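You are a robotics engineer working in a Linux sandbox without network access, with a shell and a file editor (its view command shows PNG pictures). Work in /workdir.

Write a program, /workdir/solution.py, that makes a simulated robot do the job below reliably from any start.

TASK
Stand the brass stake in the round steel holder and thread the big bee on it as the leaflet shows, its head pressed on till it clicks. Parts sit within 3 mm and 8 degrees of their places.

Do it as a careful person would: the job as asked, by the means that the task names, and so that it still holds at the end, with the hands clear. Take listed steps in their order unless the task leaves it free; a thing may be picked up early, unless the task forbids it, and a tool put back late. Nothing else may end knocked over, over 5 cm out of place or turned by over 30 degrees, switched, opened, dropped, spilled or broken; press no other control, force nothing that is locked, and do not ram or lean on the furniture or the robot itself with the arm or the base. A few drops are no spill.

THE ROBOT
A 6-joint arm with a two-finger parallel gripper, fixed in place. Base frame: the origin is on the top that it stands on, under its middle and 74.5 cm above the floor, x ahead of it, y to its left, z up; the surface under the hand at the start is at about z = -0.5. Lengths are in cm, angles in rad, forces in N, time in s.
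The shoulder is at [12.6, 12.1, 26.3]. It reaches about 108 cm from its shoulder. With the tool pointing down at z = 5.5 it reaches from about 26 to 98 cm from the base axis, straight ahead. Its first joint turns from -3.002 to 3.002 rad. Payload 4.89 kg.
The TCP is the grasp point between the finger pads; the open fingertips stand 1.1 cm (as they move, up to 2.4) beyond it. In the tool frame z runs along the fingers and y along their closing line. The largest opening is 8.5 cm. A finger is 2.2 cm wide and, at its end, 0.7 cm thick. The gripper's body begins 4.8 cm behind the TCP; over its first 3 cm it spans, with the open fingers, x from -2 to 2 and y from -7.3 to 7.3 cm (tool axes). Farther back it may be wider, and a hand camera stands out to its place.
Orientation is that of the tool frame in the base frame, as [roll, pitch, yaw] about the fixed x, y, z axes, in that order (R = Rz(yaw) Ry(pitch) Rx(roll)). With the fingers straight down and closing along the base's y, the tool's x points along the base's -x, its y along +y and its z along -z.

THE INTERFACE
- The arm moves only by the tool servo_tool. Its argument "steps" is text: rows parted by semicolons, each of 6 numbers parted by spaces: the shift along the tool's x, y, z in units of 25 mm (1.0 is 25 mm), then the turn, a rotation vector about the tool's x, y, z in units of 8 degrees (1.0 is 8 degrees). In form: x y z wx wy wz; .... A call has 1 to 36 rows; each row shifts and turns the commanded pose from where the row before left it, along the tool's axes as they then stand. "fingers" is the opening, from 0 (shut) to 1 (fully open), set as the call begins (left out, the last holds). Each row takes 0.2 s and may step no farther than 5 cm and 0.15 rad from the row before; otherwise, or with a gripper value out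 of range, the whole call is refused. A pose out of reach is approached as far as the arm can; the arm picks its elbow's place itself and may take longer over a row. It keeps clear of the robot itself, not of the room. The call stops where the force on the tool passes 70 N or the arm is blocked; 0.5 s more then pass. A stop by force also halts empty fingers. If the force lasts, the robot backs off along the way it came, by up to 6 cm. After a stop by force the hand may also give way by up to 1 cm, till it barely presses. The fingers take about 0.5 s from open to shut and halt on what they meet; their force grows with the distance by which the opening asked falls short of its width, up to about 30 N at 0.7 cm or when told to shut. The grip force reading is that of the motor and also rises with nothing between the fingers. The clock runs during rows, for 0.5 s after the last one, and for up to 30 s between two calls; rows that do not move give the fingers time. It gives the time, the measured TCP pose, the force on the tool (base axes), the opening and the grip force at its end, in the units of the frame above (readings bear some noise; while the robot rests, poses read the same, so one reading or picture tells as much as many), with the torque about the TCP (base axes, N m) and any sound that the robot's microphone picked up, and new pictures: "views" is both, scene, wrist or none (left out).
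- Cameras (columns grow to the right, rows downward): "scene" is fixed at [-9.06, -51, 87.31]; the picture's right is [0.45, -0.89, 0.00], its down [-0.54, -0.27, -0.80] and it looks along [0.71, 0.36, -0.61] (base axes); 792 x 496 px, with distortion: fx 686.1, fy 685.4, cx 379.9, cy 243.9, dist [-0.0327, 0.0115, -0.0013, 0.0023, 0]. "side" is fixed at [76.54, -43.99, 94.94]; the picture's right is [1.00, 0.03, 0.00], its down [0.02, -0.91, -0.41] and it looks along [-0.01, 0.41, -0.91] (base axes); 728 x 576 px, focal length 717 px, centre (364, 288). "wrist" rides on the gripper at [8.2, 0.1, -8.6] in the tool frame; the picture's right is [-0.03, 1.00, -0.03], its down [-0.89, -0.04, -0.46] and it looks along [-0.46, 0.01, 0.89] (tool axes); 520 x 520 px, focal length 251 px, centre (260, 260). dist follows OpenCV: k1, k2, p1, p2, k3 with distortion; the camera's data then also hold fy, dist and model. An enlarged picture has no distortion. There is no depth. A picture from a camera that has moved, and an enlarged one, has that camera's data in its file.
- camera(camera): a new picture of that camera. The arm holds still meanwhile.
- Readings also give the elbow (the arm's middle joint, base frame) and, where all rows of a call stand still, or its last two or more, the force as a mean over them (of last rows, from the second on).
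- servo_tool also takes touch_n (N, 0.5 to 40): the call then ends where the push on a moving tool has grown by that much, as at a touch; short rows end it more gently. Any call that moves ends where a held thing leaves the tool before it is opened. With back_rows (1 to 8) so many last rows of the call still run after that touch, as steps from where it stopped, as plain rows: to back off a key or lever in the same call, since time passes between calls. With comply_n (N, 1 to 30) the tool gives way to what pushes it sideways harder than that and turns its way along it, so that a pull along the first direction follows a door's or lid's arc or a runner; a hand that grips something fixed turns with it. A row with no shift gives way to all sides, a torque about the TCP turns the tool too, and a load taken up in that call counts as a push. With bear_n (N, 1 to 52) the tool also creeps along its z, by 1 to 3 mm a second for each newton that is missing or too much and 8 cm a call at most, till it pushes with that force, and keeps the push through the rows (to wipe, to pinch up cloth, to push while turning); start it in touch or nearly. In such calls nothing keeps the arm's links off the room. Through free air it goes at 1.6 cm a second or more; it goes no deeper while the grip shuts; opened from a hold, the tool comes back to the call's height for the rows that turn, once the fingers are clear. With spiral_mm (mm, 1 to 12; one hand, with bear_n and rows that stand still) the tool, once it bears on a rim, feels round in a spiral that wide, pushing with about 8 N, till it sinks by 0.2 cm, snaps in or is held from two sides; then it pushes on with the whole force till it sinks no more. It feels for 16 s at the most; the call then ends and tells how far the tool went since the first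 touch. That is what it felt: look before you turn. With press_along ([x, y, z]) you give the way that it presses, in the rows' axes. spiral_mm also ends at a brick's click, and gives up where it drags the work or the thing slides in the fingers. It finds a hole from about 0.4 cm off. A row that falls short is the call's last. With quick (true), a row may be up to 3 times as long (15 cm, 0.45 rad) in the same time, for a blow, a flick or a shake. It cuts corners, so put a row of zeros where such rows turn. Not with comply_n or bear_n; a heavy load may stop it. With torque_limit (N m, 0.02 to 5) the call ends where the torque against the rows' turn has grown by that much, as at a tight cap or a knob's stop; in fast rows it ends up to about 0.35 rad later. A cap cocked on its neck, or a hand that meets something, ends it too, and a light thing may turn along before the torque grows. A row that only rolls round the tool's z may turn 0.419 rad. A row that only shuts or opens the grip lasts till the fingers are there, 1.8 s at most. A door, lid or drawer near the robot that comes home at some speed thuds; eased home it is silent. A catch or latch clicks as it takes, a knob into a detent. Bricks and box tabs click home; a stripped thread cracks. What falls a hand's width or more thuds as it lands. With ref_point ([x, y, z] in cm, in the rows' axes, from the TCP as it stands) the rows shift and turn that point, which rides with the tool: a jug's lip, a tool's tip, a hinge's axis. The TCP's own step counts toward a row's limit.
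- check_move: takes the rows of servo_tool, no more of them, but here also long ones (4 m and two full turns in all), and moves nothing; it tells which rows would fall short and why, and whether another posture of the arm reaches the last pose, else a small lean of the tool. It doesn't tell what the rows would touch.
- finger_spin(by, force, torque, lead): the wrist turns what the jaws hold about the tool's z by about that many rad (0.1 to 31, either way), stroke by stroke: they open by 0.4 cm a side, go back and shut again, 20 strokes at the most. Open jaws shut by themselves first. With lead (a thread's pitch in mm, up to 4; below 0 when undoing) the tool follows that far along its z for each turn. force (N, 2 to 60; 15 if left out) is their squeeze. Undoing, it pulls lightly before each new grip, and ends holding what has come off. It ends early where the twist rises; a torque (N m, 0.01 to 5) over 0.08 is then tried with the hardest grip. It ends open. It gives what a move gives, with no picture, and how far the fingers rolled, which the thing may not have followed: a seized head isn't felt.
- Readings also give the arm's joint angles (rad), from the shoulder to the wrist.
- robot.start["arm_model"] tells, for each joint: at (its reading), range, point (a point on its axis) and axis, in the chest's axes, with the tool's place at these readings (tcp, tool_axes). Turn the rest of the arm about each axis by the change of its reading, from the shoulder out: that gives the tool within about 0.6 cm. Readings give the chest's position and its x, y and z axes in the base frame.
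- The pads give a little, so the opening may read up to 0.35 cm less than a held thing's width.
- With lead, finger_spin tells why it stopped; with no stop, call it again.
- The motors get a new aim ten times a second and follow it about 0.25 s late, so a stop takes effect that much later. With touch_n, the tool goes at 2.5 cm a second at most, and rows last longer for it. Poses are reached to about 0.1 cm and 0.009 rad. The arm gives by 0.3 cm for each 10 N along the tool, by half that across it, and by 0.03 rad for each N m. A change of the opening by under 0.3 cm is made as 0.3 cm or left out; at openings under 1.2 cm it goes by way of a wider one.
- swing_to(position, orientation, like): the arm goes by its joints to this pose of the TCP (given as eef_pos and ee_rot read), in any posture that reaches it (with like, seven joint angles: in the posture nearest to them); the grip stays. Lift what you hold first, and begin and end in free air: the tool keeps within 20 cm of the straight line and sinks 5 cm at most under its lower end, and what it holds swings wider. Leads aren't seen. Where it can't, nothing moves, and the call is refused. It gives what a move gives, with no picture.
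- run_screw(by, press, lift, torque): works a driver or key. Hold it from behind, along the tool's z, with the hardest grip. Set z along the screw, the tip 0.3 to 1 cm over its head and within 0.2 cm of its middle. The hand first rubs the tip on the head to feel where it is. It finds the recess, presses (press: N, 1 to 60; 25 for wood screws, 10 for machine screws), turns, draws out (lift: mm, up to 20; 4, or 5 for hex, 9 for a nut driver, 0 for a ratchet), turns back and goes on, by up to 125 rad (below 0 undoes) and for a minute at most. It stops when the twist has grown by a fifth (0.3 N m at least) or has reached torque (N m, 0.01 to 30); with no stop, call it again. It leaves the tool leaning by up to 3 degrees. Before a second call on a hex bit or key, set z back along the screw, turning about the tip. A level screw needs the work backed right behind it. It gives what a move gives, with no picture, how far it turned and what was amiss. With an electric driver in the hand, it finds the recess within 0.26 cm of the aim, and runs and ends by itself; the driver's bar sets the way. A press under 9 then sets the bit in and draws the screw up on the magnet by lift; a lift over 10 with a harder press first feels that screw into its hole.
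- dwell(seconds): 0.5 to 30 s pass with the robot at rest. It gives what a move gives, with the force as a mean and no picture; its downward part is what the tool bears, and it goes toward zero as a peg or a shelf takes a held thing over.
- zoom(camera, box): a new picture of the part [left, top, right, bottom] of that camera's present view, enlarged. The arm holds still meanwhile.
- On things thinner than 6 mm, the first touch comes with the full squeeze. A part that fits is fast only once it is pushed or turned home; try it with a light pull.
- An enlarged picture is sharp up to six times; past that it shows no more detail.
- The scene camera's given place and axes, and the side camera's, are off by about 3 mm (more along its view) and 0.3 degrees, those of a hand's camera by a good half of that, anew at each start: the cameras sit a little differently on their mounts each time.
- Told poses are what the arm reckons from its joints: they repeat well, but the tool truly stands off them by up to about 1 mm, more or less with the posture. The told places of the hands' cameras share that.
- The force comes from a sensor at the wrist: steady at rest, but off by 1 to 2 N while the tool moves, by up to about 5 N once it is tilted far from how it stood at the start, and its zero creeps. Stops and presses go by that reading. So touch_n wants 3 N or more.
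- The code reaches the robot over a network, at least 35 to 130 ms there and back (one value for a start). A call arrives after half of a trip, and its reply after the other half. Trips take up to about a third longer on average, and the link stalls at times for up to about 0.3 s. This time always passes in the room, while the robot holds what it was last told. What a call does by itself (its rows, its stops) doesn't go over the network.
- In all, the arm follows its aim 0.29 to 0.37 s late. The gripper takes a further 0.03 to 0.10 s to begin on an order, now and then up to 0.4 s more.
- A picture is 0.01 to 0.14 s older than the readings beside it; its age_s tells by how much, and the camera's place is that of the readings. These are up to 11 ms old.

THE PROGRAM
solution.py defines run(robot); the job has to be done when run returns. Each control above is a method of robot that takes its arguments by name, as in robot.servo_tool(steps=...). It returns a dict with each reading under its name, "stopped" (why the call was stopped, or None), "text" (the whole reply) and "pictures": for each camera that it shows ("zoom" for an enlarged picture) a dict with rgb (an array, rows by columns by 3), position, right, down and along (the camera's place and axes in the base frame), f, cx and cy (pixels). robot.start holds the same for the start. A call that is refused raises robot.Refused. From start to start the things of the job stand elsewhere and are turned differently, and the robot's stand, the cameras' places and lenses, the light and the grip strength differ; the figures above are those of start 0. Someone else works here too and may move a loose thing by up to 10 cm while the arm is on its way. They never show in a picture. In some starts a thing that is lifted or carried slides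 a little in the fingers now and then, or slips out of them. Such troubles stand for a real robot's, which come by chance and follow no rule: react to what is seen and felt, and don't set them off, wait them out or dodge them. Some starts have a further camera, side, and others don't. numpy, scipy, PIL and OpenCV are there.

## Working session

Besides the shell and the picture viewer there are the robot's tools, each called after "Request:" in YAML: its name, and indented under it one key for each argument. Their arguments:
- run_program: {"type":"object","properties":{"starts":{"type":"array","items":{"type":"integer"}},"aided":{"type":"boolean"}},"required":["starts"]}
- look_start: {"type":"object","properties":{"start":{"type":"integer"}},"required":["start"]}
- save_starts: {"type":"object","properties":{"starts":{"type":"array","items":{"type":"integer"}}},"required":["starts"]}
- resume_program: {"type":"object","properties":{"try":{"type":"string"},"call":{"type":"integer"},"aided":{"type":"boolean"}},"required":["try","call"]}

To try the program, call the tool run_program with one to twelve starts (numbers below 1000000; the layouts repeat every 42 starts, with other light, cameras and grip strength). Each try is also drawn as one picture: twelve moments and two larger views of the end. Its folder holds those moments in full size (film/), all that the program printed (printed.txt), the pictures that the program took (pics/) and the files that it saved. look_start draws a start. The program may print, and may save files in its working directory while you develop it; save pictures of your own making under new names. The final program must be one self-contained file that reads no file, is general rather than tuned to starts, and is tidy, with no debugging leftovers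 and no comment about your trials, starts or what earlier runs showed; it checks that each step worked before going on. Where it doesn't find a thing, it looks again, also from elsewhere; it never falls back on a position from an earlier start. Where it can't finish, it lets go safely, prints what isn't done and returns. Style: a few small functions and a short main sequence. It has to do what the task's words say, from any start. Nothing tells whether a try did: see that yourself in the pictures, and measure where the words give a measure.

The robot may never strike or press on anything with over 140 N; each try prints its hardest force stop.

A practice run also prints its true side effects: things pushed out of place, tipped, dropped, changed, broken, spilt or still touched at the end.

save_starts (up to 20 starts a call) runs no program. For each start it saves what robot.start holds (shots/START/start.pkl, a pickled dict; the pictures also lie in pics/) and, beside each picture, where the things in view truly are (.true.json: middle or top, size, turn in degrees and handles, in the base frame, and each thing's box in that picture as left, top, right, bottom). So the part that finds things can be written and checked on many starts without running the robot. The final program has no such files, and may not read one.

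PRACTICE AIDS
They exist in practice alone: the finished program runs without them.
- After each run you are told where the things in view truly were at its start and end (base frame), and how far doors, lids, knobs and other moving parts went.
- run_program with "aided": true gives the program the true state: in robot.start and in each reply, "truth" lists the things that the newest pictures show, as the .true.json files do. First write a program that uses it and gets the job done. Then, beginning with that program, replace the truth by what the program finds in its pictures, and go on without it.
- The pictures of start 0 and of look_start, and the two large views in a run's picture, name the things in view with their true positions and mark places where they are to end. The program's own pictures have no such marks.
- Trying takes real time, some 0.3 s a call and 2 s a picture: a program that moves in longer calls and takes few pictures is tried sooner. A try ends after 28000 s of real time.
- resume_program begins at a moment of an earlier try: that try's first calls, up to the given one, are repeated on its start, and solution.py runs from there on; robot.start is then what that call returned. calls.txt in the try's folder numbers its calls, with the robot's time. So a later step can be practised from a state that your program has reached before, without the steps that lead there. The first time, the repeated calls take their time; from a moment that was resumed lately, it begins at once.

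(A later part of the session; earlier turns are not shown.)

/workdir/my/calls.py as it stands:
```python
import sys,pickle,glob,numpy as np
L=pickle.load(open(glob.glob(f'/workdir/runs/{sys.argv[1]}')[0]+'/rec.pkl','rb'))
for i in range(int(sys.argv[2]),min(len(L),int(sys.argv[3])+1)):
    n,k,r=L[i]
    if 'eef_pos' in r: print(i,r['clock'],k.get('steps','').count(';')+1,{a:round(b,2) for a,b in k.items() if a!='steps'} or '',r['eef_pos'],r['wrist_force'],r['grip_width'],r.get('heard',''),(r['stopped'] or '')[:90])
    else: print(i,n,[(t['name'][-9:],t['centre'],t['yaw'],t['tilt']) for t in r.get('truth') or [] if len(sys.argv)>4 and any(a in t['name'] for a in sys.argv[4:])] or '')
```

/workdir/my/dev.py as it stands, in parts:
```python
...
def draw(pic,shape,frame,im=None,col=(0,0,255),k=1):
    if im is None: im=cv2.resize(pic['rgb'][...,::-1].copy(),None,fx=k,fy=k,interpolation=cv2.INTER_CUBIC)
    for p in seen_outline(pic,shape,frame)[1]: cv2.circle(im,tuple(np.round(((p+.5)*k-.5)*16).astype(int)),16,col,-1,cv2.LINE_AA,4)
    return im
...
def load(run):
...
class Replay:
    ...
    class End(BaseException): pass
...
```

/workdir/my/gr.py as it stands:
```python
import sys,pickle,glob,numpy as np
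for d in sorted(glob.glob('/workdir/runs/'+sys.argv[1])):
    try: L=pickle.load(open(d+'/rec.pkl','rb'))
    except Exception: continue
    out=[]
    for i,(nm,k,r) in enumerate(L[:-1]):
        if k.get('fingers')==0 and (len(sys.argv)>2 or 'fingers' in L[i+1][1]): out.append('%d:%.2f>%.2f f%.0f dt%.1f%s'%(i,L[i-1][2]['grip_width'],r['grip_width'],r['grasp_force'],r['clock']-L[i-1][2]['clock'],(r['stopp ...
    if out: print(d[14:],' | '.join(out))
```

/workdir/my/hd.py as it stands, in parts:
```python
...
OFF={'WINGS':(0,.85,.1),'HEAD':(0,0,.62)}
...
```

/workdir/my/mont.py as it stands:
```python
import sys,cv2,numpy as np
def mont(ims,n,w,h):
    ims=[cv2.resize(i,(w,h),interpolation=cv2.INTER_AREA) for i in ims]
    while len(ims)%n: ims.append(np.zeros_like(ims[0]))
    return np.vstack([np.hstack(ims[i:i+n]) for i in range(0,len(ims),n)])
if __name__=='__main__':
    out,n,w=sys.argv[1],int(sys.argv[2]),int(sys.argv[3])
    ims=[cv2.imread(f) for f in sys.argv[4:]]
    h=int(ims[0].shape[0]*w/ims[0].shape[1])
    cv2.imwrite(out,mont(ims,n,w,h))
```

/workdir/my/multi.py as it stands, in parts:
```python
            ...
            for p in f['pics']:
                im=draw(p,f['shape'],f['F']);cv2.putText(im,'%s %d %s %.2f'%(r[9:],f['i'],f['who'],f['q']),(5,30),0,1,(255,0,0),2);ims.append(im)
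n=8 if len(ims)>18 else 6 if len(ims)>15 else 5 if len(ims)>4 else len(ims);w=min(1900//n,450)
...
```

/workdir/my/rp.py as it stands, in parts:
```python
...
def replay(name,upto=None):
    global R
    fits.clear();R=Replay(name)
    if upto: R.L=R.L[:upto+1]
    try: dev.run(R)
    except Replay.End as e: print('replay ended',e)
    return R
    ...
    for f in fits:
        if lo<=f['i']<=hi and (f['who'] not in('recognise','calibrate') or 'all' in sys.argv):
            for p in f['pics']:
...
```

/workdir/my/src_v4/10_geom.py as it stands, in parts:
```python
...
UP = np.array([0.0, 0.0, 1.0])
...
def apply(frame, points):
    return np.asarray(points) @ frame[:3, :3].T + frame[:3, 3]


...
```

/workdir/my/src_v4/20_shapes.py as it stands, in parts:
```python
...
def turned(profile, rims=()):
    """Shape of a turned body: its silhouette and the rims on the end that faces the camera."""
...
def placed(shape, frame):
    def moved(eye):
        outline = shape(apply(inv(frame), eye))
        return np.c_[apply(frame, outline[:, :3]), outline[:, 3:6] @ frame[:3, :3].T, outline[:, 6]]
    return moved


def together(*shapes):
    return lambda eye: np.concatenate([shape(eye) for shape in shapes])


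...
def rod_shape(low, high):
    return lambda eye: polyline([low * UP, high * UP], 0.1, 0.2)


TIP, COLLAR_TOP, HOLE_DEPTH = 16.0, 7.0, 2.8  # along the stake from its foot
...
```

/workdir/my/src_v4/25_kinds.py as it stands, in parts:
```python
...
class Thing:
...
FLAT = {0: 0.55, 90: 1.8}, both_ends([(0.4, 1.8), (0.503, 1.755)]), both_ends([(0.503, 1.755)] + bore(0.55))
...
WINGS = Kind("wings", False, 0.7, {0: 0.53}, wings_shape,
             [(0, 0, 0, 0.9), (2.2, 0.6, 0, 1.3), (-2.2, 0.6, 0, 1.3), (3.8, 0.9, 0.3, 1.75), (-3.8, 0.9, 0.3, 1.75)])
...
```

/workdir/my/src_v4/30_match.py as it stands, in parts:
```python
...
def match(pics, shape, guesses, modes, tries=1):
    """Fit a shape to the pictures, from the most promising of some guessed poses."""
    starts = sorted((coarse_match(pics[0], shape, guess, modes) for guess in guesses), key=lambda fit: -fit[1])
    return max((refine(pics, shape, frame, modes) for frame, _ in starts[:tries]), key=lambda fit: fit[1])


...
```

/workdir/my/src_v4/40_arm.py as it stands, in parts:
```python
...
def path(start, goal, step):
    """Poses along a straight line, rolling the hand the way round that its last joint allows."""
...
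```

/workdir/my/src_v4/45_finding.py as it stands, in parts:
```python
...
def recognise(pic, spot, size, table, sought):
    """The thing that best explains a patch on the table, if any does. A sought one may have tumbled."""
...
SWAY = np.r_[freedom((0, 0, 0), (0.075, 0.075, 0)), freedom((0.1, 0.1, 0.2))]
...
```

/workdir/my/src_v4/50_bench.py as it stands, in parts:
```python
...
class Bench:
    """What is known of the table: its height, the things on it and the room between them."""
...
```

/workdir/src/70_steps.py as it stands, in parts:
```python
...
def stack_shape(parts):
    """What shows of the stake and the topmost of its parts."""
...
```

Request:
run_program:
  starts: [100,101,102,103,104,105,106,107,108,109,110,111]
  aided: true

```text
start 100: the program ran to its end; ended at 515 s after 332 calls; force stops 0; side effects: none; picture: runs/027_start100/film.png
truly, at the start (base frame, cm): round steel holder middle [76.6, -4.0, 1.5], turned -42.0 degrees; brass stake middle [86.6, -6.4, 8.4], turned 45.0 degrees; tapered tail bead middle [64.4, -9.4, 0.8], turned 77.0 degrees; flat bead middle [89.2, 2.0, 0.4], turned 35.0 degrees; flat bead middle [67.1, -1.2, 0.4], turned -128.0 degrees; flat bead middle [72.5, -20.0, 0.4], turned -98.0 degrees; pair of large wings middle [94.8, -13.9, 0.5], turned -103.0 degrees; barrel bead middle [98.1, -0.5, 0.6], turned 109.0 degrees; bee head middle [78.3, 5.6, 1.0], turned 70.0 degrees; thumb nut middle [57.6, -13.1, 0.5], turned 108.0 degrees; thumb nut middle [60.6, 1.0, 0.5], turned 101.0 degrees; guide plate middle [42.2, -9.5, 0.5], turned -20.0 degrees; cutter die middle [45.1, -1.0, 2.3], turned -14.0 degrees; can strip middle [48.8, 8.2, 1.1], turned -3.0 degrees; wooden stake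 rest middle [86.4, -6.4, 1.3], turned -19.0 degrees; strip rest middle [48.8, 8.2, 0.4], turned -3.0 degrees
truly, at the end (base frame, cm): round steel holder middle [76.6, -4.0, 1.5], turned -42.0 degrees; brass stake middle [76.8, -4.1, 8.4], turned 45.0 degrees; tapered tail bead middle [76.8, -4.2, 8.4], turned 91.0 degrees; flat bead middle [76.8, -4.2, 10.0], turned 42.0 degrees; flat bead middle [76.9, -4.2, 11.1], turned -128.0 degrees; flat bead middle [76.9, -4.3, 12.1], turned -127.0 degrees; pair of large wings middle [77.1, -3.5, 13.4], turned -10.0 degrees; barrel bead middle [76.9, -4.3, 14.6], turned 123.0 degrees; bee head middle [77.0, -4.4, 17.1], turned -9.0 degrees; wooden stake rest middle [86.5, -6.4, 1.3], turned -19.0 degrees; thumb nut middle [57.6, -13.1, 0.5], turned 108.0 degrees; thumb nut middle [60.6, 1.0, 0.5], turned 101.0 degrees; bee leaflet middle [90.8, 16.8, 13.1], turned -14.0 degrees
Setback: the fingers missed the yellow flat bead.
Setback: the barrel bead slipped out of the fingers.

start 101: the program ran to its end; ended at 390 s after 242 calls; force stops 0; side effects: none; picture: runs/027_start101/film.png
truly, at the start (base frame, cm): round steel holder middle [73.8, 7.5, 1.1], turned -12.0 degrees; brass stake middle [85.8, 1.4, 8.0], turned 64.0 degrees; tapered tail bead middle [62.1, 5.9, 0.4], turned -24.0 degrees; flat bead middle [67.9, 0.6, 0.0], turned 16.0 degrees; flat bead middle [86.9, 14.0, 0.0], turned -70.0 degrees; flat bead middle [63.9, 18.6, 0.0], turned -95.0 degrees; pair of large wings middle [60.0, -5.3, 0.0], turned 20.0 degrees; barrel bead middle [74.0, -6.0, 0.2], turned -55.0 degrees; bee head middle [60.0, 15.0, 0.6], turned 144.0 degrees; cutter leaflet middle [30.4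, 32.3, 12.7], turned -2.0 degrees; can strip middle [36.9, 16.7, 0.6], turned -2.0 degrees; strip rest middle [36.9, 16.7, 0.0], turned -2.0 degrees; round punch middle [20.4, 16.2, 2.4], turned -2.0 degrees; round punch middle [20.3, 11.6, 2.4], turned -2.0 degrees; cutter die middle [37.3, 6.5, 1.9], turned -3.0 degrees; round punch middle [20.2, 7.1, 2.4], turned -2.0 degrees
truly, at the end (base frame, cm): round steel holder middle [73.8, 7.5, 1.1], turned -12.0 degrees; brass stake middle [74.1, 7.4, 8.0], turned 76.0 degrees; tapered tail bead middle [74.1, 7.4, 8.0], turned -22.0 degrees; flat bead middle [74.3, 7.4, 11.7], turned 16.0 degrees; flat bead middle [74.2, 7.4, 10.6], turned -85.0 degrees; flat bead middle [74.2, 7.4, 9.5], turned -158.0 degrees; pair of large wings middle [74.5, 8.2, 12.9], turned -11.0 degrees; barrel bead middle [74.4, 7.4, 14.2], turned -45.0 degrees; bee head middle [74.4, 7.4, 16.6], turned -11.0 degrees; wooden stake rest middle [85.7, 1.4, 0.9], turned 14.0 degrees; thumb nut middle [56.5, 3.9, 0.1], turned 142.0 degrees; bee leaflet middle [76.7, 31.5, 12.7], turned -3.0 degrees; thumb nut middle [51.6, 12.1, 0.1], turned 65.0 degrees

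start 102: the program ran to its end; ended at 444 s after 286 calls; force stops 0; side effects: none; picture: runs/027_start102/film.png
truly, at the start (base frame, cm): round steel holder middle [65.7, -14.8, 1.3], turned 68.0 degrees; brass stake middle [87.3, -2.9, 8.2], turned -33.0 degrees; tapered tail bead middle [91.4, -10.5, 0.6], turned -138.0 degrees; flat bead middle [86.5, -26.2, 0.2], turned -8.0 degrees; flat bead middle [98.6, -1.1, 0.2], turned 176.0 degrees; flat bead middle [71.1, 0.6, 0.2], turned -9.0 degrees; pair of large wings middle [81.7, -11.0, 0.2], turned -167.0 degrees; barrel bead middle [65.3, 4.5, 0.4], turned -32.0 degrees; bee head middle [60.3, 7.4, 0.8], turned -80.0 degrees; guide plate middle [42.3, -11.6, 0.3], turned -14.0 degrees; cutter die middle [42.8, -2.9, 2.1], turned -9.0 degrees; thumb nut middle [61.3, -8.6, 0.3], turned 51.0 degrees; round punch middle [26.1, -0.5, 2.6], turned -13.0 degrees; thumb nut middle [62.4, -3.4, 0.3], turned 72.0 degrees; punch stand middle [26.6, 1.7, 0.4], turned -13.0 degrees; round punch middle [27.1, 4.0, 2.6], turned -13.0 degrees
truly, at the end (base frame, cm): round steel holder middle [65.7, -14.8, 1.3], turned 68.0 degrees; brass stake middle [65.5, -14.7, 8.2], turned -53.0 degrees; tapered tail bead middle [65.5, -14.7, 8.2], turned -153.0 degrees; flat bead middle [65.4, -14.7, 11.9], turned -8.0 degrees; flat bead middle [65.5, -14.7, 10.8], turned -85.0 degrees; flat bead middle [65.5, -14.7, 9.7], turned -28.0 degrees; pair of large wings middle [64.9, -15.4, 13.1], turned 150.0 degrees; barrel bead middle [65.3, -14.7, 14.4], turned -52.0 degrees; bee head middle [65.2, -14.7, 16.9], turned 148.0 degrees; thumb nut middle [61.3, -8.6, 0.3], turned 51.0 degrees; thumb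 nut middle [62.4, -3.4, 0.3], turned 72.0 degrees; wooden stake rest middle [87.3, -3.0, 1.1], turned -24.0 degrees; bee leaflet middle [90.1, 15.8, 12.9], turned -13.0 degrees; guide plate middle [42.3, -11.6, 0.3], turned -14.0 degrees; cutter die middle [42.8, -2.9, 2.1], turned -9.0 degrees; can strip middle [44.6, 9.4, 0.9], turned -1.0 degrees
Setback: the head is no longer where it was seen.

start 103: the program ran to its end; ended at 379 s after 244 calls; force stops 0; side effects: none; picture: runs/027_start103/film.png
truly, at the start (base frame, cm): round steel holder middle [68.5, 4.5, 1.4], turned -6.0 degrees; brass stake middle [78.7, 10.4, 8.3], turned -25.0 degrees; tapered tail bead middle [86.9, -3.1, 0.7], turned -120.0 degrees; flat bead middle [70.5, -5.8, 0.2], turned 70.0 degrees; flat bead middle [93.5, 12.3, 0.2], turned 147.0 degrees; flat bead middle [57.2, 13.6, 0.2], turned 64.0 degrees; pair of large wings middle [59.3, -0.3, 0.3], turned 100.0 degrees; barrel bead middle [80.3, -3.7, 0.5], turned 15.0 degrees; bee head middle [97.5, -2.5, 0.9], turned 131.0 degrees; thumb nut middle [54.5, -10.3, 0.4], turned 134.0 degrees; guide plate middle [38.8, -10.8, 0.4], turned 2.0 degrees; cutter die middle [39.8, -0.5, 2.2], turned -9.0 degrees; thumb nut middle [53.5, 4.0, 0.4], turned 109.0 degrees
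truly, at the end (base frame, cm): round steel holder middle [68.5, 4.5, 1.4], turned -6.0 degrees; brass stake middle [68.4, 4.3, 8.3], turned -35.0 degrees; tapered tail bead middle [68.4, 4.2, 8.2], turned -118.0 degrees; flat bead middle [68.4, 4.1, 12.0], turned 72.0 degrees; flat bead middle [68.4, 4.2, 10.9], turned 137.0 degrees; flat bead middle [68.4, 4.2, 9.8], turned 44.0 degrees; pair of large wings middle [68.2, 3.2, 13.1], turned 169.0 degrees; barrel bead middle [68.3, 4.0, 14.4], turned 2.0 degrees; bee head middle [68.4, 3.9, 16.9], turned 169.0 degrees; wooden stake rest middle [78.7, 10.3, 1.2], turned -25.0 degrees; bee leaflet middle [76.9, 28.9, 12.9], turned -2.0 degrees; thumb nut middle [53.5, 4.0, 0.4], turned 109.0 degrees; thumb nut middle [54.5, -10.3, 0.4], turned 134.0 degrees

start 104: the program ran to its end; ended at 425 s after 248 calls; force stops 0; side effects: none; picture: runs/027_start104/film.png
truly, at the start (base frame, cm): round steel holder middle [85.4, -14.0, 1.4], turned -55.0 degrees; brass stake middle [79.2, -0.2, 8.3], turned -75.0 degrees; tapered tail bead middle [69.9, 0.0, 0.7], turned -145.0 degrees; flat bead middle [98.1, -18.3, 0.2], turned 35.0 degrees; flat bead middle [87.8, 2.8, 0.2], turned -116.0 degrees; flat bead middle [62.5, 5.1, 0.2], turned -160.0 degrees; pair of large wings middle [72.2, -15.7, 0.3], turned -167.0 degrees; barrel bead middle [95.3, -4.2, 0.5], turned 13.0 degrees; bee head middle [84.8, -3.8, 0.9], turned 77.0 degrees; thumb nut middle [59.4, -1.7, 0.4], turned 95.0 degrees; thumb nut middle [51.4, -8.6, 0.4], turned 112.0 degrees; can strip middle [43.1, 8.9, 0.9], turned -11.0 degrees; cutter die middle [42.9, -0.8, 2.2], turned 0.0 degrees; strip rest middle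 [43.1, 8.9, 0.3], turned -11.0 degrees; cutter leaflet middle [39.4, 26.8, 13.0], turned -11.0 degrees; wooden stake rest middle [79.1, 0.0, 1.2], turned -22.0 degrees
truly, at the end (base frame, cm): round steel holder middle [85.4, -14.0, 1.4], turned -55.0 degrees; brass stake middle [85.6, -14.0, 8.3], turned -84.0 degrees; tapered tail bead middle [85.7, -14.0, 8.3], turned -155.0 degrees; flat bead middle [85.7, -14.1, 9.8], turned 172.0 degrees; flat bead middle [85.7, -14.1, 10.9], turned -125.0 degrees; flat bead middle [85.8, -14.0, 12.0], turned -168.0 degrees; pair of large wings middle [85.5, -14.8, 13.2], turned 160.0 degrees; barrel bead middle [85.8, -14.1, 14.4], turned 10.0 degrees; bee head middle [86.0, -14.1, 17.0], turned 163.0 degrees; wooden stake rest middle [79.1, 0.0, 1.2], turned -22.0 degrees; bee leaflet middle [84.5, 18.2, 13.0], turned -11.0 degrees; thumb nut middle [59.4, -1.7, 0.4], turned 95.0 degrees

start 105: the program ran to its end; ended at 405 s after 231 calls; force stops 0; side effects: none; picture: runs/027_start105/film.png
truly, at the start (base frame, cm): round steel holder middle [28.6, -91.8, 0.7], turned 162.0 degrees; brass stake middle [21.7, -69.0, 7.6], turned -41.0 degrees; tapered tail bead middle [29.5, -61.7, 0.0], turned 156.0 degrees; flat bead middle [20.0, -60.7, -0.4], turned 35.0 degrees; flat bead middle [33.8, -66.4, -0.4], turned 30.0 degrees; flat bead middle [16.4, -51.6, -0.4], turned -100.0 degrees; pair of large wings middle [10.8, -58.6, -0.4], turned 83.0 degrees; barrel bead middle [25.5, -48.5, -0.2], turned -97.0 degrees; bee head middle [33.3, -75.3, 0.2], turned -161.0 degrees; thumb nut middle [10.1, -48.7, -0.3], turned 15.0 degrees; wooden stake rest middle [21.8, -69.2, 0.5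], turned -56.0 degrees; thumb nut middle [18.7, -46.0, -0.3], turned -26.0 degrees; guide plate middle [1.0, -34.2, -0.3], turned -75.0 degrees; cutter die middle [13.1, -29.5, 1.5], turned -79.0 degrees; can strip middle [21.8, -29.1, 0.2], turned -75.0 degrees; strip rest middle [21.8, -29.1, -0.4], turned -75.0 degrees
truly, at the end (base frame, cm): round steel holder middle [28.6, -91.8, 0.7], turned 162.0 degrees; brass stake middle [28.8, -91.9, 7.6], turned -31.0 degrees; tapered tail bead middle [28.8, -92.0, 7.6], turned 28.0 degrees; flat bead middle [28.9, -92.0, 9.1], turned -86.0 degrees; flat bead middle [28.8, -92.0, 10.2], turned -100.0 degrees; flat bead middle [28.9, -92.0, 11.3], turned 130.0 degrees; pair of large wings middle [29.5, -91.4, 12.5], turned -39.0 degrees; barrel bead middle [29.0, -92.1, 13.8], turned 134.0 degrees; bee head middle [29.0, -92.1, 16.2], turned -39.0 degrees; bee leaflet middle [48.5, -64.2, 12.3], turned -79.0 degrees; wooden stake rest middle [21.7, -69.2, 0.5], turned -56.0 degrees

start 106: the program ran to its end; ended at 479 s after 313 calls; force stops 0; side effects: none; picture: runs/027_start106/film.png
truly, at the start (base frame, cm): round steel holder middle [20.9, 66.6, 1.0], turned 169.0 degrees; brass stake middle [8.0, 80.6, 7.9], turned 51.0 degrees; tapered tail bead middle [21.8, 50.2, 0.3], turned 54.0 degrees; flat bead middle [-1.3, 55.5, -0.1], turned -146.0 degrees; flat bead middle [15.2, 87.7, -0.1], turned 64.0 degrees; flat bead middle [-4.0, 64.0, -0.1], turned -44.0 degrees; pair of large wings middle [1.2, 72.7, 0.0], turned 168.0 degrees; barrel bead middle [3.1, 62.1, 0.1], turned -45.0 degrees; bee head middle [7.1, 56.4, 0.5], turned 159.0 degrees; guide plate middle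 [11.8, 33.5, 0.0], turned 62.0 degrees; thumb nut middle [12.2, 51.9, 0.0], turned -145.0 degrees; cutter die middle [0.3, 35.1, 1.8], turned 75.0 degrees; thumb nut middle [-1.9, 49.8, 0.0], turned 146.0 degrees; round punch middle [8.5, 14.7, 2.3], turned 76.0 degrees; round punch middle [4.1, 15.8, 2.3], turned 76.0 degrees; can strip middle [-9.2, 37.4, 0.6], turned 86.0 degrees
truly, at the end (base frame, cm): round steel holder middle [20.9, 66.6, 1.0], turned 169.0 degrees; brass stake middle [21.2, 66.6, 7.9], turned 40.0 degrees; tapered tail bead middle [21.2, 66.6, 7.9], turned 58.0 degrees; flat bead middle [21.3, 66.7, 11.6], turned -156.0 degrees; flat bead middle [21.3, 66.7, 10.5], turned 54.0 degrees; flat bead middle [21.3, 66.7, 9.4], turned -54.0 degrees; pair of large wings middle [21.2, 67.5, 12.8], turned 11.0 degrees; barrel bead middle [21.4, 66.7, 14.1], turned -53.0 degrees; bee head middle [21.5, 66.7, 16.6], turned 11.0 degrees; thumb nut middle [12.2, 51.9, 0.0], turned -145.0 degrees; wooden stake rest middle [8.1, 80.3, 0.8], turned 81.0 degrees; thumb nut middle [-1.9, 49.8, 0.0], turned 146.0 degrees; guide plate middle [11.8, 33.5, 0.0], turned 62.0 degrees
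Setback: the wings slipped out of the fingers.
Setback: the head is no longer where it was seen.

start 107: the program ran to its end; ended at 389 s after 252 calls; force stops 0; side effects: none; picture: runs/027_start107/film.png
truly, at the start (base frame, cm): round steel holder middle [83.6, -8.4, 1.3], turned 152.0 degrees; brass stake middle [98.9, -8.3, 8.2], turned -67.0 degrees; tapered tail bead middle [99.3, -25.4, 0.6], turned 2.0 degrees; flat bead middle [81.5, -16.4, 0.2], turned -52.0 degrees; flat bead middle [92.2, -10.4, 0.2], turned -71.0 degrees; flat bead middle [77.1, -4.5, 0.2], turned -112.0 degrees; pair of large wings middle [74.3, -23.3, 0.3], turned -73.0 degrees; barrel bead middle [77.8, 6.4, 0.4], turned 18.0 degrees; bee head middle [87.8, -18.7, 0.8], turned -154.0 degrees; cutter leaflet middle [51.4, 21.6, 12.9], turned -13.0 degrees; can strip middle [57.7, 2.9, 0.9], turned -15.0 degrees; strip rest middle [57.7, 2.9, 0.2], turned -15.0 degrees; thumb nut middle [70.1, -5.4, 0.3], turned 92.0 degrees; cutter die middle [53.1, -5.4, 2.1], turned -16.0 degrees; thumb nut middle [68.2, -11.6, 0.3], turned 37.0 degrees; guide plate middle [47.2, -16.5, 0.3], turned 4.0 degrees
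truly, at the end (base frame, cm): round steel holder middle [83.6, -8.4, 1.3], turned 152.0 degrees; brass stake middle [83.5, -8.4, 8.2], turned -77.0 degrees; tapered tail bead middle [83.4, -8.4, 8.2], turned 147.0 degrees; flat bead middle [83.4, -8.4, 11.9], turned -101.0 degrees; flat bead middle [83.4, -8.4, 10.8], turned -121.0 degrees; flat bead middle [83.4, -8.4, 9.8], turned -120.0 degrees; pair of large wings middle [83.6, -7.6, 13.1], turned -20.0 degrees; barrel bead middle [83.3, -8.4, 14.4], turned 8.0 degrees; bee head middle [83.2, -8.4, 16.9], turned -19.0 degrees; wooden stake rest middle [98.9, -8.1, 1.1], turned -5.0 degrees; bee leaflet middle [105.6, 7.5, 12.9], turned -8.0 degrees; thumb nut middle [70.1, -5.4, 0.3], turned 92.0 degrees; thumb nut middle [68.2, -11.6, 0.3], turned 37.0 degrees

start 108: the program ran to its end; ended at 463 s after 283 calls; force stops 0; side effects: none; picture: runs/027_start108/film.png
truly, at the start (base frame, cm): round steel holder middle [72.5, 26.0, 0.9], turned -60.0 degrees; brass stake middle [80.5, 26.7, 7.8], turned 22.0 degrees; tapered tail bead middle [59.0, 6.0, 0.2], turned -143.0 degrees; flat bead middle [58.3, 27.5, -0.3], turned -75.0 degrees; flat bead middle [74.2, 9.3, -0.3], turned 90.0 degrees; flat bead middle [61.1, 13.2, -0.3], turned -71.0 degrees; pair of large wings middle [67.9, 7.8, -0.2], turned -70.0 degrees; barrel bead middle [63.3, 22.7, 0.0], turned 49.0 degrees; bee head middle [72.0, 15.7, 0.4], turned 110.0 degrees; thumb nut middle [51.7, 15.1, -0.1], turned 148.0 degrees; thumb nut middle [57.0, 18.7, -0.1], turned 67.0 degrees; guide plate middle [40.6, 1.9, -0.1], turned 24.0 degrees; cutter die middle [37.0, 12.0, 1.7], turned 23.0 degrees; can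 strip middle [35.6, 20.7, 0.4], turned 17.0 degrees; strip rest middle [35.6, 20.7, -0.2], turned 17.0 degrees; wooden stake rest middle [80.6, 26.6, 0.7], turned 22.0 degrees
truly, at the end (base frame, cm): round steel holder middle [72.5, 26.0, 0.9], turned -60.0 degrees; brass stake middle [72.6, 25.8, 7.8], turned 23.0 degrees; tapered tail bead middle [72.7, 25.8, 7.8], turned -121.0 degrees; flat bead middle [72.7, 25.7, 9.3], turned -72.0 degrees; flat bead middle [72.6, 25.7, 10.4], turned 102.0 degrees; flat bead middle [72.7, 25.7, 11.5], turned -61.0 degrees; pair of large wings middle [72.6, 26.4, 12.7], turned 10.0 degrees; barrel bead middle [72.7, 25.6, 13.9], turned -41.0 degrees; bee head middle [72.8, 25.5, 16.4], turned 10.0 degrees; wooden stake rest middle [80.6, 26.6, 0.7], turned 22.0 degrees; bee leaflet middle [72.7, 47.5, 12.4], turned 15.0 degrees; thumb nut middle [57.0, 18.7, -0.1], turned 67.0 degrees; thumb nut middle [51.7, 15.1, -0.1], turned 148.0 degrees
Setback: the wings is not seen in its place.

start 109: the program ran to its end; ended at 484 s after 321 calls; force stops 0; side effects: none; picture: runs/027_start109/film.png
truly, at the start (base frame, cm): round steel holder middle [2.9, -78.8, 1.0], turned 72.0 degrees; brass stake middle [18.7, -81.8, 7.9], turned -112.0 degrees; tapered tail bead middle [28.5, -54.6, 0.3], turned -171.0 degrees; flat bead middle [12.6, -79.7, -0.1], turned -6.0 degrees; flat bead middle [15.5, -65.4, -0.1], turned -180.0 degrees; flat bead middle [8.3, -87.4, -0.1], turned 52.0 degrees; pair of large wings middle [3.6, -70.5, 0.0], turned 19.0 degrees; barrel bead middle [11.4, -59.9, 0.1], turned -150.0 degrees; bee head middle [13.1, -71.1, 0.5], turned 167.0 degrees; cutter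 leaflet middle [35.0, -27.6, 12.6], turned -86.0 degrees; can strip middle [19.8, -35.3, 0.6], turned -78.0 degrees; strip rest middle [19.8, -35.3, -0.1], turned -78.0 degrees; round punch middle [18.0, -19.3, 2.3], turned -86.0 degrees; cutter die middle [8.7, -36.5, 1.8], turned -86.0 degrees; round punch middle [13.4, -19.6, 2.3], turned -86.0 degrees; thumb nut middle [19.1, -52.7, 0.0], turned 20.0 degrees
truly, at the end (base frame, cm): round steel holder middle [2.9, -78.8, 1.0], turned 72.0 degrees; brass stake middle [2.7, -78.9, 7.9], turned -120.0 degrees; tapered tail bead middle [2.7, -78.9, 7.9], turned 170.0 degrees; flat bead middle [2.6, -79.0, 11.6], turned -54.0 degrees; flat bead middle [2.6, -79.0, 10.6], turned 160.0 degrees; flat bead middle [2.6, -78.9, 9.5], turned 52.0 degrees; pair of large wings middle [3.4, -79.1, 12.8], turned -96.0 degrees; barrel bead middle [2.5, -79.1, 14.1], turned -146.0 degrees; bee head middle [2.5, -79.1, 16.6], turned -100.0 degrees; wooden stake rest middle [18.7, -81.5, 0.8], turned -78.0 degrees; bee leaflet middle [36.7, -78.6, 12.6], turned -87.0 degrees; thumb nut middle [8.6, -51.5, 0.0], turned -41.0 degrees; thumb nut middle [19.1, -52.7, 0.0], turned 20.0 degrees
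Setback: the head slipped out of the fingers.

start 110: the program ran to its end; ended at 441 s after 277 calls; force stops 0; side effects: none; picture: runs/027_start110/film.png
truly, at the start (base frame, cm): round steel holder middle [6.4, 72.9, 1.2], turned 79.0 degrees; brass stake middle [7.8, 85.4, 8.1], turned 132.0 degrees; tapered tail bead middle [16.6, 69.3, 0.5], turned 151.0 degrees; flat bead middle [-0.3, 95.5, 0.1], turned 81.0 degrees; flat bead middle [0.1, 64.2, 0.1], turned -8.0 degrees; flat bead middle [14.8, 58.1, 0.1], turned 12.0 degrees; pair of large wings middle [20.9, 84.6, 0.2], turned 173.0 degrees; barrel bead middle [-6.3, 71.2, 0.3], turned -70.0 degrees; bee head middle [19.8, 74.6, 0.7], turned 69.0 degrees; bee leaflet middle [-17.8, 80.5, 12.8], turned 79.0 degrees; cutter leaflet middle [-25.0, 35.9, 12.8], turned 81.0 degrees; thumb nut middle [1.4, 58.4, 0.2], turned 130.0 degrees; can strip middle [-8.0, 41.8, 0.8], turned 87.0 degrees; strip rest middle [-8.0, 41.8, 0.1], turned 87.0 degrees; thumb nut middle [6.4, 56.4, 0.2], turned 137.0 degrees; cutter die middle [1.3, 39.5, 2.0], turned 81.0 degrees
truly, at the end (base frame, cm): round steel holder middle [6.4, 72.9, 1.2], turned 79.0 degrees; brass stake middle [6.5, 73.1, 8.1], turned 134.0 degrees; tapered tail bead middle [6.5, 73.2, 8.1], turned 159.0 degrees; flat bead middle [6.5, 73.3, 11.8], turned -159.0 degrees; flat bead middle [6.5, 73.2, 10.8], turned -9.0 degrees; flat bead middle [6.5, 73.2, 9.7], turned 21.0 degrees; pair of large wings middle [7.3, 73.2, 13.0], turned -97.0 degrees; barrel bead middle [6.5, 73.4, 14.3], turned -131.0 degrees; bee head middle [6.6, 73.4, 16.8], turned -96.0 degrees; wooden stake rest middle [7.9, 85.2,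 1.0], turned 72.0 degrees; bee leaflet middle [-17.8, 80.5, 12.8], turned 79.0 degrees; thumb nut middle [1.4, 58.4, 0.2], turned 130.0 degrees; thumb nut middle [6.4, 56.4, 0.2], turned 137.0 degrees
Setback: the fingers missed the yellow flat bead.

start 111: the program ran to its end; ended at 592 s after 342 calls; force stops 0; side effects: none; picture: runs/027_start111/film.png
truly, at the start (base frame, cm): round steel holder middle [24.5, -97.3, 1.3], turned 31.0 degrees; brass stake middle [13.1, -76.1, 8.2], turned -82.0 degrees; tapered tail bead middle [20.5, -53.7, 0.6], turned -106.0 degrees; flat bead middle [11.6, -68.4, 0.2], turned -148.0 degrees; flat bead middle [27.2, -69.5, 0.2], turned 72.0 degrees; flat bead middle [0.5, -76.3, 0.2], turned 72.0 degrees; pair of large wings middle [13.0, -61.3, 0.2], turned 38.0 degrees; barrel bead middle [29.5, -51.8, 0.4], turned 105.0 degrees; bee head middle [27.1, -83.4, 0.8], turned -47.0 degrees; cutter leaflet middle [34.2, -25.4, 12.9], turned -81.0 degrees; can strip middle [19.4, -35.1, 0.9], turned -82.0 degrees; strip rest middle [19.4, -35.1, 0.2], turned -82.0 degrees; round punch middle [14.3, -18.8, 2.6], turned -81.0 degrees; round punch middle [9.7, -19.5, 2.6], turned -81.0 degrees; cutter die middle [9.8, -37.2, 2.1], turned -71.0 degrees; round punch middle [5.2, -20.2, 2.6], turned -81.0 degrees
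truly, at the end (base frame, cm): round steel holder middle [24.5, -97.3, 1.3], turned 31.0 degrees; brass stake middle [24.2, -97.2, 8.2], turned -82.0 degrees; tapered tail bead middle [24.2, -97.2, 8.2], turned 68.0 degrees; flat bead middle [24.0, -97.2, 11.9], turned -81.0 degrees; flat bead middle [24.1, -97.2, 10.8], turned -130.0 degrees; flat bead middle [24.2, -97.2, 9.7], turned -111.0 degrees; pair of large wings middle [24.7, -96.7, 13.1], turned -60.0 degrees; barrel bead middle [23.9, -97.2, 14.4], turned -90.0 degrees; bee head middle [23.9, -97.1, 16.9], turned -60.0 degrees; wooden stake rest middle [13.0, -76.2, 1.1], turned -80.0 degrees; bee leaflet middle [43.5, -78.2, 12.9], turned -82.0 degrees
Setback: the yellow flat bead slipped out of the fingers.
Setback: the black flat bead is not seen in its place.
```

```bash
cd /workdir/my; python gr.py '027*'; cat > sb.py <<'E'
"""sb.py RUN word : fits just before a setback"""
import rp,dev,builtins
from rp import *
ims=[]
for a in sys.argv[1:]:
    r,w=a.split(':')
    def pr(*x):
        print(r,rp.R.i,*x)
        if w in x[0]:
            for f in fits:
                if f['i']>rp.R.i-8 and f['who'] not in('recognise',):
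                    print('  ',f['i'],f['who'],'%.2f'%f['q'],f['F'][:3,3].round(2),'h %.2f'%benches[-1].height)
                    for p in f['pics']:
                        im=draw(p,f['shape'],f['F']);cv2.putText(im,'%s %d %s %.2f'%(r[9:],f['i'],f['who'],f['q']),(5,30),0,1,(255,0,0),2);ims.append(im)
            raise Replay.End()
    dev.print=pr;replay(r)
ims=ims[:18];n=6 if len(ims)>10 else 4;cv2.imwrite('a.png',mont(ims,n,min(1900//n,400),min(1900//n,400)))
E
python sb.py 027_start108:"not seen" 027_start111:"not seen"; python hp.py '027*' | cut -c1-150
```

```text
027_start100 149:5.04>0.00 f21 dt1.3
027_start110 106:5.08>0.00 f24 dt1.5
027_start108 197 Setback: the wings is not seen in its place.
   193 sight_stake 0.10 [72.26 26.11 -0.04] h -0.85
   197 sight_stake 0.11 [72.24 26.11 -0.07] h -0.85
replay ended 
027_start111 162 Setback: the yellow flat bead slipped out of the fingers.
027_start111 214 Setback: the black flat bead is not seen in its place.
   210 sight_stake 0.16 [ 25.43 -98.32   0.4 ] h -0.31
   214 sight_stake 0.15 [ 25.42 -98.33   0.24] h -0.31
replay ended 
027   100 turn180( 0) lean  2 d+0 t2 [F14 w2.42>2.42] d+1 t7 [F17 w1.01>1.05*] d+1 t2
027   101 turn180(30) lean  1 d+0 t1 [F12 w2.39>2.39*] d+0 t3
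027   102 turn148(28) lean  1 d+2 t1 [F17 w2.36>2.36*] d-2 t2
027   103 turn290(20) lean  3 d+0 t2 [F12 w2.41>2.41*] d+0 t2
027   104 turn291(21) lean  1 d+0 t1 [F13 w2.40>2.40*] d+3 t6
027   105 turn290(20) lean 20 d+0 t1 [F10 w2.40>2.40*] d+0 t2
027   106 turn289(19) lean 20 d+0 t2 [F13 w2.41>2.41] d+1 t3 [F12 w0.95>1.01*] d+0 t2
027   107 turn260(20) lean -2 d+0 t3 [F11 w2.36>2.36*] d+1 t1
027   108 turn180( 0) lean  2 d+0 t2 [F17 w2.40>2.40*] d+0 t3
027   109 turn321(21) lean  9 d-5 t2 [F17 w2.40>2.40*] d-4 t2
027   110 turn 19(19) lean  1 d+1 t2 [F11 w2.39>2.39*] d+1 t2
027   111 turn360(30) lean 26 d+0 t2 [F10 w2.40>2.40*] d+0 t2
```

View /workdir/my/a.png

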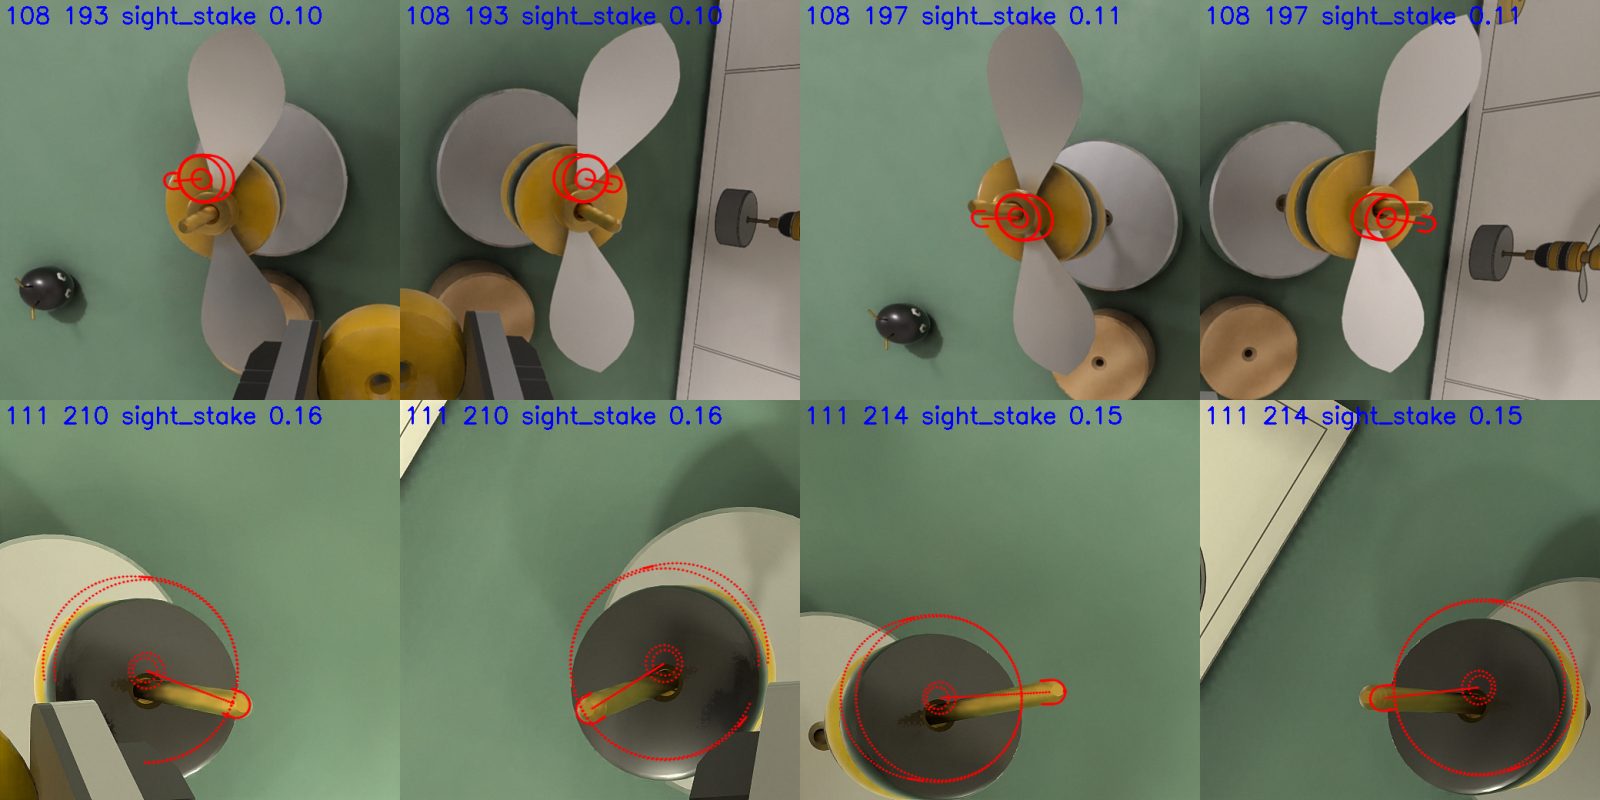

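```bash
cd /workdir/my; python calls.py 027_start100 145 156 flat | cut -c1-200; python calls.py 027_start110 102 113 flat| cut -c1-200; cat > sd.py <<'E'
"""collect sight_stake and recognise inputs"""
import rp,dev,multiprocessing as mp
from rp import *
KN={v:k for k,v in vars(dev).items() if isinstance(v,Kind)}
def one(r):
    out=[];cur={}
    def sight(b,stake,parts=()):
        cur.update(F=stake.frame.copy(),parts=[(KN[p.kind],p.frame.copy()) for p in parts],h=b.height);return _s(b,stake,parts)
    def stereo(b,*a):
        p=_t(b,*a);out.append(dict(cur,what='stake',run=r,i=rp.R.i,pics=[dict(x) for x in p],truth=rp.R.truth));return p
    def rec(pic,spot,size,tone,sought):
        if sought: out.append(dict(what='rec',run=r,i=rp.R.i,pic=dict(pic),spot=spot,size=size,tone=tone,sought=KN[sought],truth=rp.R.truth))
        return _r(pic,spot,size,tone,sought)
    dev.sight_stake=sight;dev.Bench.stereo=stereo;dev.recognise=rec;dev.print=lambda *a:0
    replay(r);return out
_s,_t,_r=dev.sight_stake,dev.Bench.stereo,dev.recognise
D=[os.path.basename(d) for d in sorted(glob.glob('/workdir/runs/'+sys.argv[1]))]
A=sum(mp.Pool(2).map(one,D,1),[]);pickle.dump(A,open('sd.pkl','wb'));print(len(A))
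E
time python sd.py '027*'
```

```text
145 241.8 11 {'fingers': 0.6} [72.57, -20.16, 7.37] [0.4, -0.3, 0.6] 5.04  
146 zoom [('flat bead', [76.9, -4.2, 10.0], 42.0, 2), ('flat bead', [76.9, -4.2, 11.1], -128.0, 2), ('flat bead', [72.5, -20.0, 0.4], -98.0, 0)]
147 245.7 2  [72.52, -20.02, 5.82] [-0.4, -1.0, 0.6] 5.04  
148 248.1 2 {'touch_n': 5} [72.49, -20.03, 2.29] [0.5, -0.1, 0.8] 5.04  
149 249.4 2 {'fingers': 0.0} [72.48, -20.03, 2.28] [0.2, 0.2, -0.1] 0.0  
150 251.0 2 {'fingers': 0.6} [72.48, -20.04, 2.3] [0.1, 0.1, -0.2] 5.11  
151 253.9 11  [72.39, -19.97, 31.0] [0.0, 0.6, -0.4] 5.11  
152 255.7 5  [72.39, -19.98, 31.0] [0.1, 0.7, -0.6] 5.11  
153 258.9 12 {'fingers': 1.0} [49.94, -10.88, 30.92] [0.8, -0.2, 0.9] 8.5  
154 zoom [('flat bead', [76.9, -4.2, 10.0], 42.0, 2), ('flat bead', [76.9, -4.2, 11.1], -128.0, 2), ('flat bead', [80.6, -22.3, 0.4], -97.0, 0)]
155 zoom [('flat bead', [76.9, -4.2, 10.0], 42.0, 2), ('flat bead', [76.9, -4.2, 11.1], -128.0, 2), ('flat bead', [80.6, -22.3, 0.4], -97.0, 0)]
156 zoom [('flat bead', [76.9, -4.2, 10.0], 42.0, 2), ('flat bead', [76.9, -4.2, 11.1], -128.0, 2), ('flat bead', [80.6, -22.3, 0.4], -97.0, 0)]
102 169.7 25 {'fingers': 0.6} [0.16, 95.56, 7.2] [-1.3, 0.5, 1.3] 5.08  
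103 zoom [('flat bead', [-0.3, 95.5, 0.1], 81.0, 0), ('flat bead', [0.1, 64.2, 0.1], -8.0, 0), ('flat bead', [14.8, 58.1, 0.1], 12.0, 0)]
104 173.4 2  [-0.05, 95.23, 5.78] [-1.1, 0.9, -0.1] 5.08  
105 175.8 2 {'touch_n': 5} [-0.01, 95.32, 2.18] [-1.5, 0.6, 0.7] 5.08  
106 177.3 2 {'fingers': 0.0} [-0.01, 95.32, 2.19] [-1.5, 0.4, 0.6] 0.0  
107 178.6 2 {'fingers': 0.6} [-0.01, 95.32, 2.19] [-1.5, 0.2, 0.6] 5.12  
108 181.6 11  [0.11, 92.21, 30.98] [-0.9, -0.3, -0.2] 5.12  
109 183.3 5  [0.1, 92.23, 30.98] [-1.3, -0.5, -0.5] 5.12  
110 188.7 23 {'fingers': 1.0} [13.44, 44.7, 31.02] [-0.8, 0.8, 0.2] 8.53  
111 zoom [('flat bead', [-2.6, 90.5, 0.1], 81.0, 0), ('flat bead', [0.1, 64.2, 0.1], -8.0, 0), ('flat bead', [14.8, 58.1, 0.1], 12.0, 0)]
112 zoom [('flat bead', [-2.6, 90.5, 0.1], 81.0, 0), ('flat bead', [0.1, 64.2, 0.1], -8.0, 0), ('flat bead', [14.8, 58.1, 0.1], 12.0, 0)]
113 zoom [('flat bead', [-2.6, 90.5, 0.1], 81.0, 0), ('flat bead', [0.1, 64.2, 0.1], -8.0, 0), ('flat bead', [14.8, 58.1, 0.1], 12.0, 0)]
383
real	7m43.314s
user	14m38.199s
sys	0m21.747s
```

```bash
cd /workdir/my; cat > sdt.py <<'E'
from dev import *
import dev,multiprocessing as mp
A=[a for a in pickle.load(open('sd.pkl','rb')) if a['what']=='stake']
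def variants(parts):
    yield stack_shape(parts)
    if parts and parts[-1].kind is WINGS:
        w,y=parts[-1],parts[-2];rod=together(rod_shape(w.frame[2,3]+.53,TIP-.3),tip_shape)
        yield together(placed(y.kind.shape,y.frame),rod)
        yield together(placed(turned(FLAT[1]),y.frame),rod)
        yield together(placed(turned(FLAT[1]),y.frame),rod,placed(hub_shape,w.frame))
def one(j):
    a=A[j];parts=[Thing(getattr(dev,k),F) for k,F in a['parts']];o=[]
    T={t['name']:t for t in a['truth']}
    for sh in variants(parts):
        F,q=match(a['pics'],sh,[a['F']],SWAY);o.append((q,apply(F,TIP*UP)))
    return a['run'],a['i'],a['parts'][-1][0] if parts else '-',o
R=mp.Pool(2).map(one,range(len(A)))
for k in sorted({r[2] for r in R}): print(k,np.sort([r[3][0][0] for r in R if r[2]==k])[:8].round(2))
for r in R:
    if r[2]=='WINGS': print(r[0],r[1],*['%.2f(%.2f)'%(q,norm((p-r[3][0][1])[:2])) for q,p in r[3]])
E
python sdt.py; cat > rt.py <<'E'
from dev import *
import dev,multiprocessing as mp
from hd import OFF
KN={v:k for k,v in vars(dev).items() if isinstance(v,Kind)}
A=[a for a in pickle.load(open('sd.pkl','rb')) if a['what']=='rec']
H={}
for a in A:
    for t in a['truth']:
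        if 'steel holder' in t['name']: H[a['run']]=t['centre'][2]-1.7
_l=dev.locate
def one(j):
    a=A[j];o=[]
    t=min(a['truth'],key=lambda t:norm((t['centre']-a['spot'])[:2]),default=None)
    if t is None: return None
    for z in (.4,.1,0):
        dev.locate=lambda p,k,g,s:_l(p,k,g,(*s[:2],z))
        th=recognise(a['pic'],a['spot'],a['size'],a['tone'],getattr(dev,a['sought']))
        o.append((KN[th.kind],th.quality,norm((apply(th.frame,OFF.get(KN[th.kind],(0,0,0)))-t['centre'])[:2])) if th else ('-',0,0))
    return t['name'],a['run'],a['i'],o
R=[r for r in mp.Pool(2).map(one,range(len(A))) if r]
for n in sorted({r[0] for r in R}):
    S=[r for r in R if r[0]==n];print(n,len(S))
    for v in range(3): print('    ',{k:sum(r[3][v][0]==k for r in S) for k in {r[3][v][0] for r in S}},'q',np.sort([r[3][v][1] for r in S])[:3].round(2),'err',np.sort([r[3][v][2] for r in S])[-3:].round(2))
E
time python rt.py
```

```text
Still running in the background as job /tmp/bash_jobs.1000/59e2d5d7a3e7 (pid 7499).
```

```bash
cat /tmp/bash_jobs.1000/59e2d5d7a3e7/stdout /tmp/bash_jobs.1000/59e2d5d7a3e7/stderr; top -b -n1 | head -12; ls -la /workdir/my/*.pkl; df -h /workdir | tail -1
```

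```text
top - 05:46:19 up  5:41,  0 users,  load average: 0.00, 0.75, 2.28
Tasks: 85 total, 1 running, 84 sleep, 0 d-sleep, 0 stopped, 0 zombie
%Cpu(s):  0.0 us,  0.0 sy,  0.0 ni,100.0 id,  0.0 wa,  0.0 hi,  0.0 si,  0.0 st 
MiB Mem :   3984.7 total,   1032.1 free,   3003.4 used,    146.7 buff/cache     
MiB Swap:      0.0 total,      0.0 free,      0.0 used.    981.4 avail Mem 

  PID USER      PR  NI    VIRT    RES    SHR S  %CPU  %MEM     TIME+ COMMAND
    1 root      10 -10   66324  14104  10124 S   0.0   0.3   1:20.48 process_a+
    2 root      20   0       0      0      0 S   0.0   0.0   0:00.00 kthreadd
    3 root      20   0       0      0      0 S   0.0   0.0   0:00.00 pool_work+
    4 root       0 -20       0      0      0 I   0.0   0.0   0:00.00 kworker/R+
    5 root       0 -20       0      0      0 I   0.0   0.0   0:00.00 kworker/R+
-rw-r--r-- 1 agent agent 274986930 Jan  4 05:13 /workdir/my/hd.pkl
-rw-r--r-- 1 agent agent 188318982 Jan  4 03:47 /workdir/my/hs.pkl
-rw-r--r-- 1 agent agent 629676674 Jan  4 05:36 /workdir/my/sd.pkl
/dev/vda        252G  6.3G   75G   8% /
```

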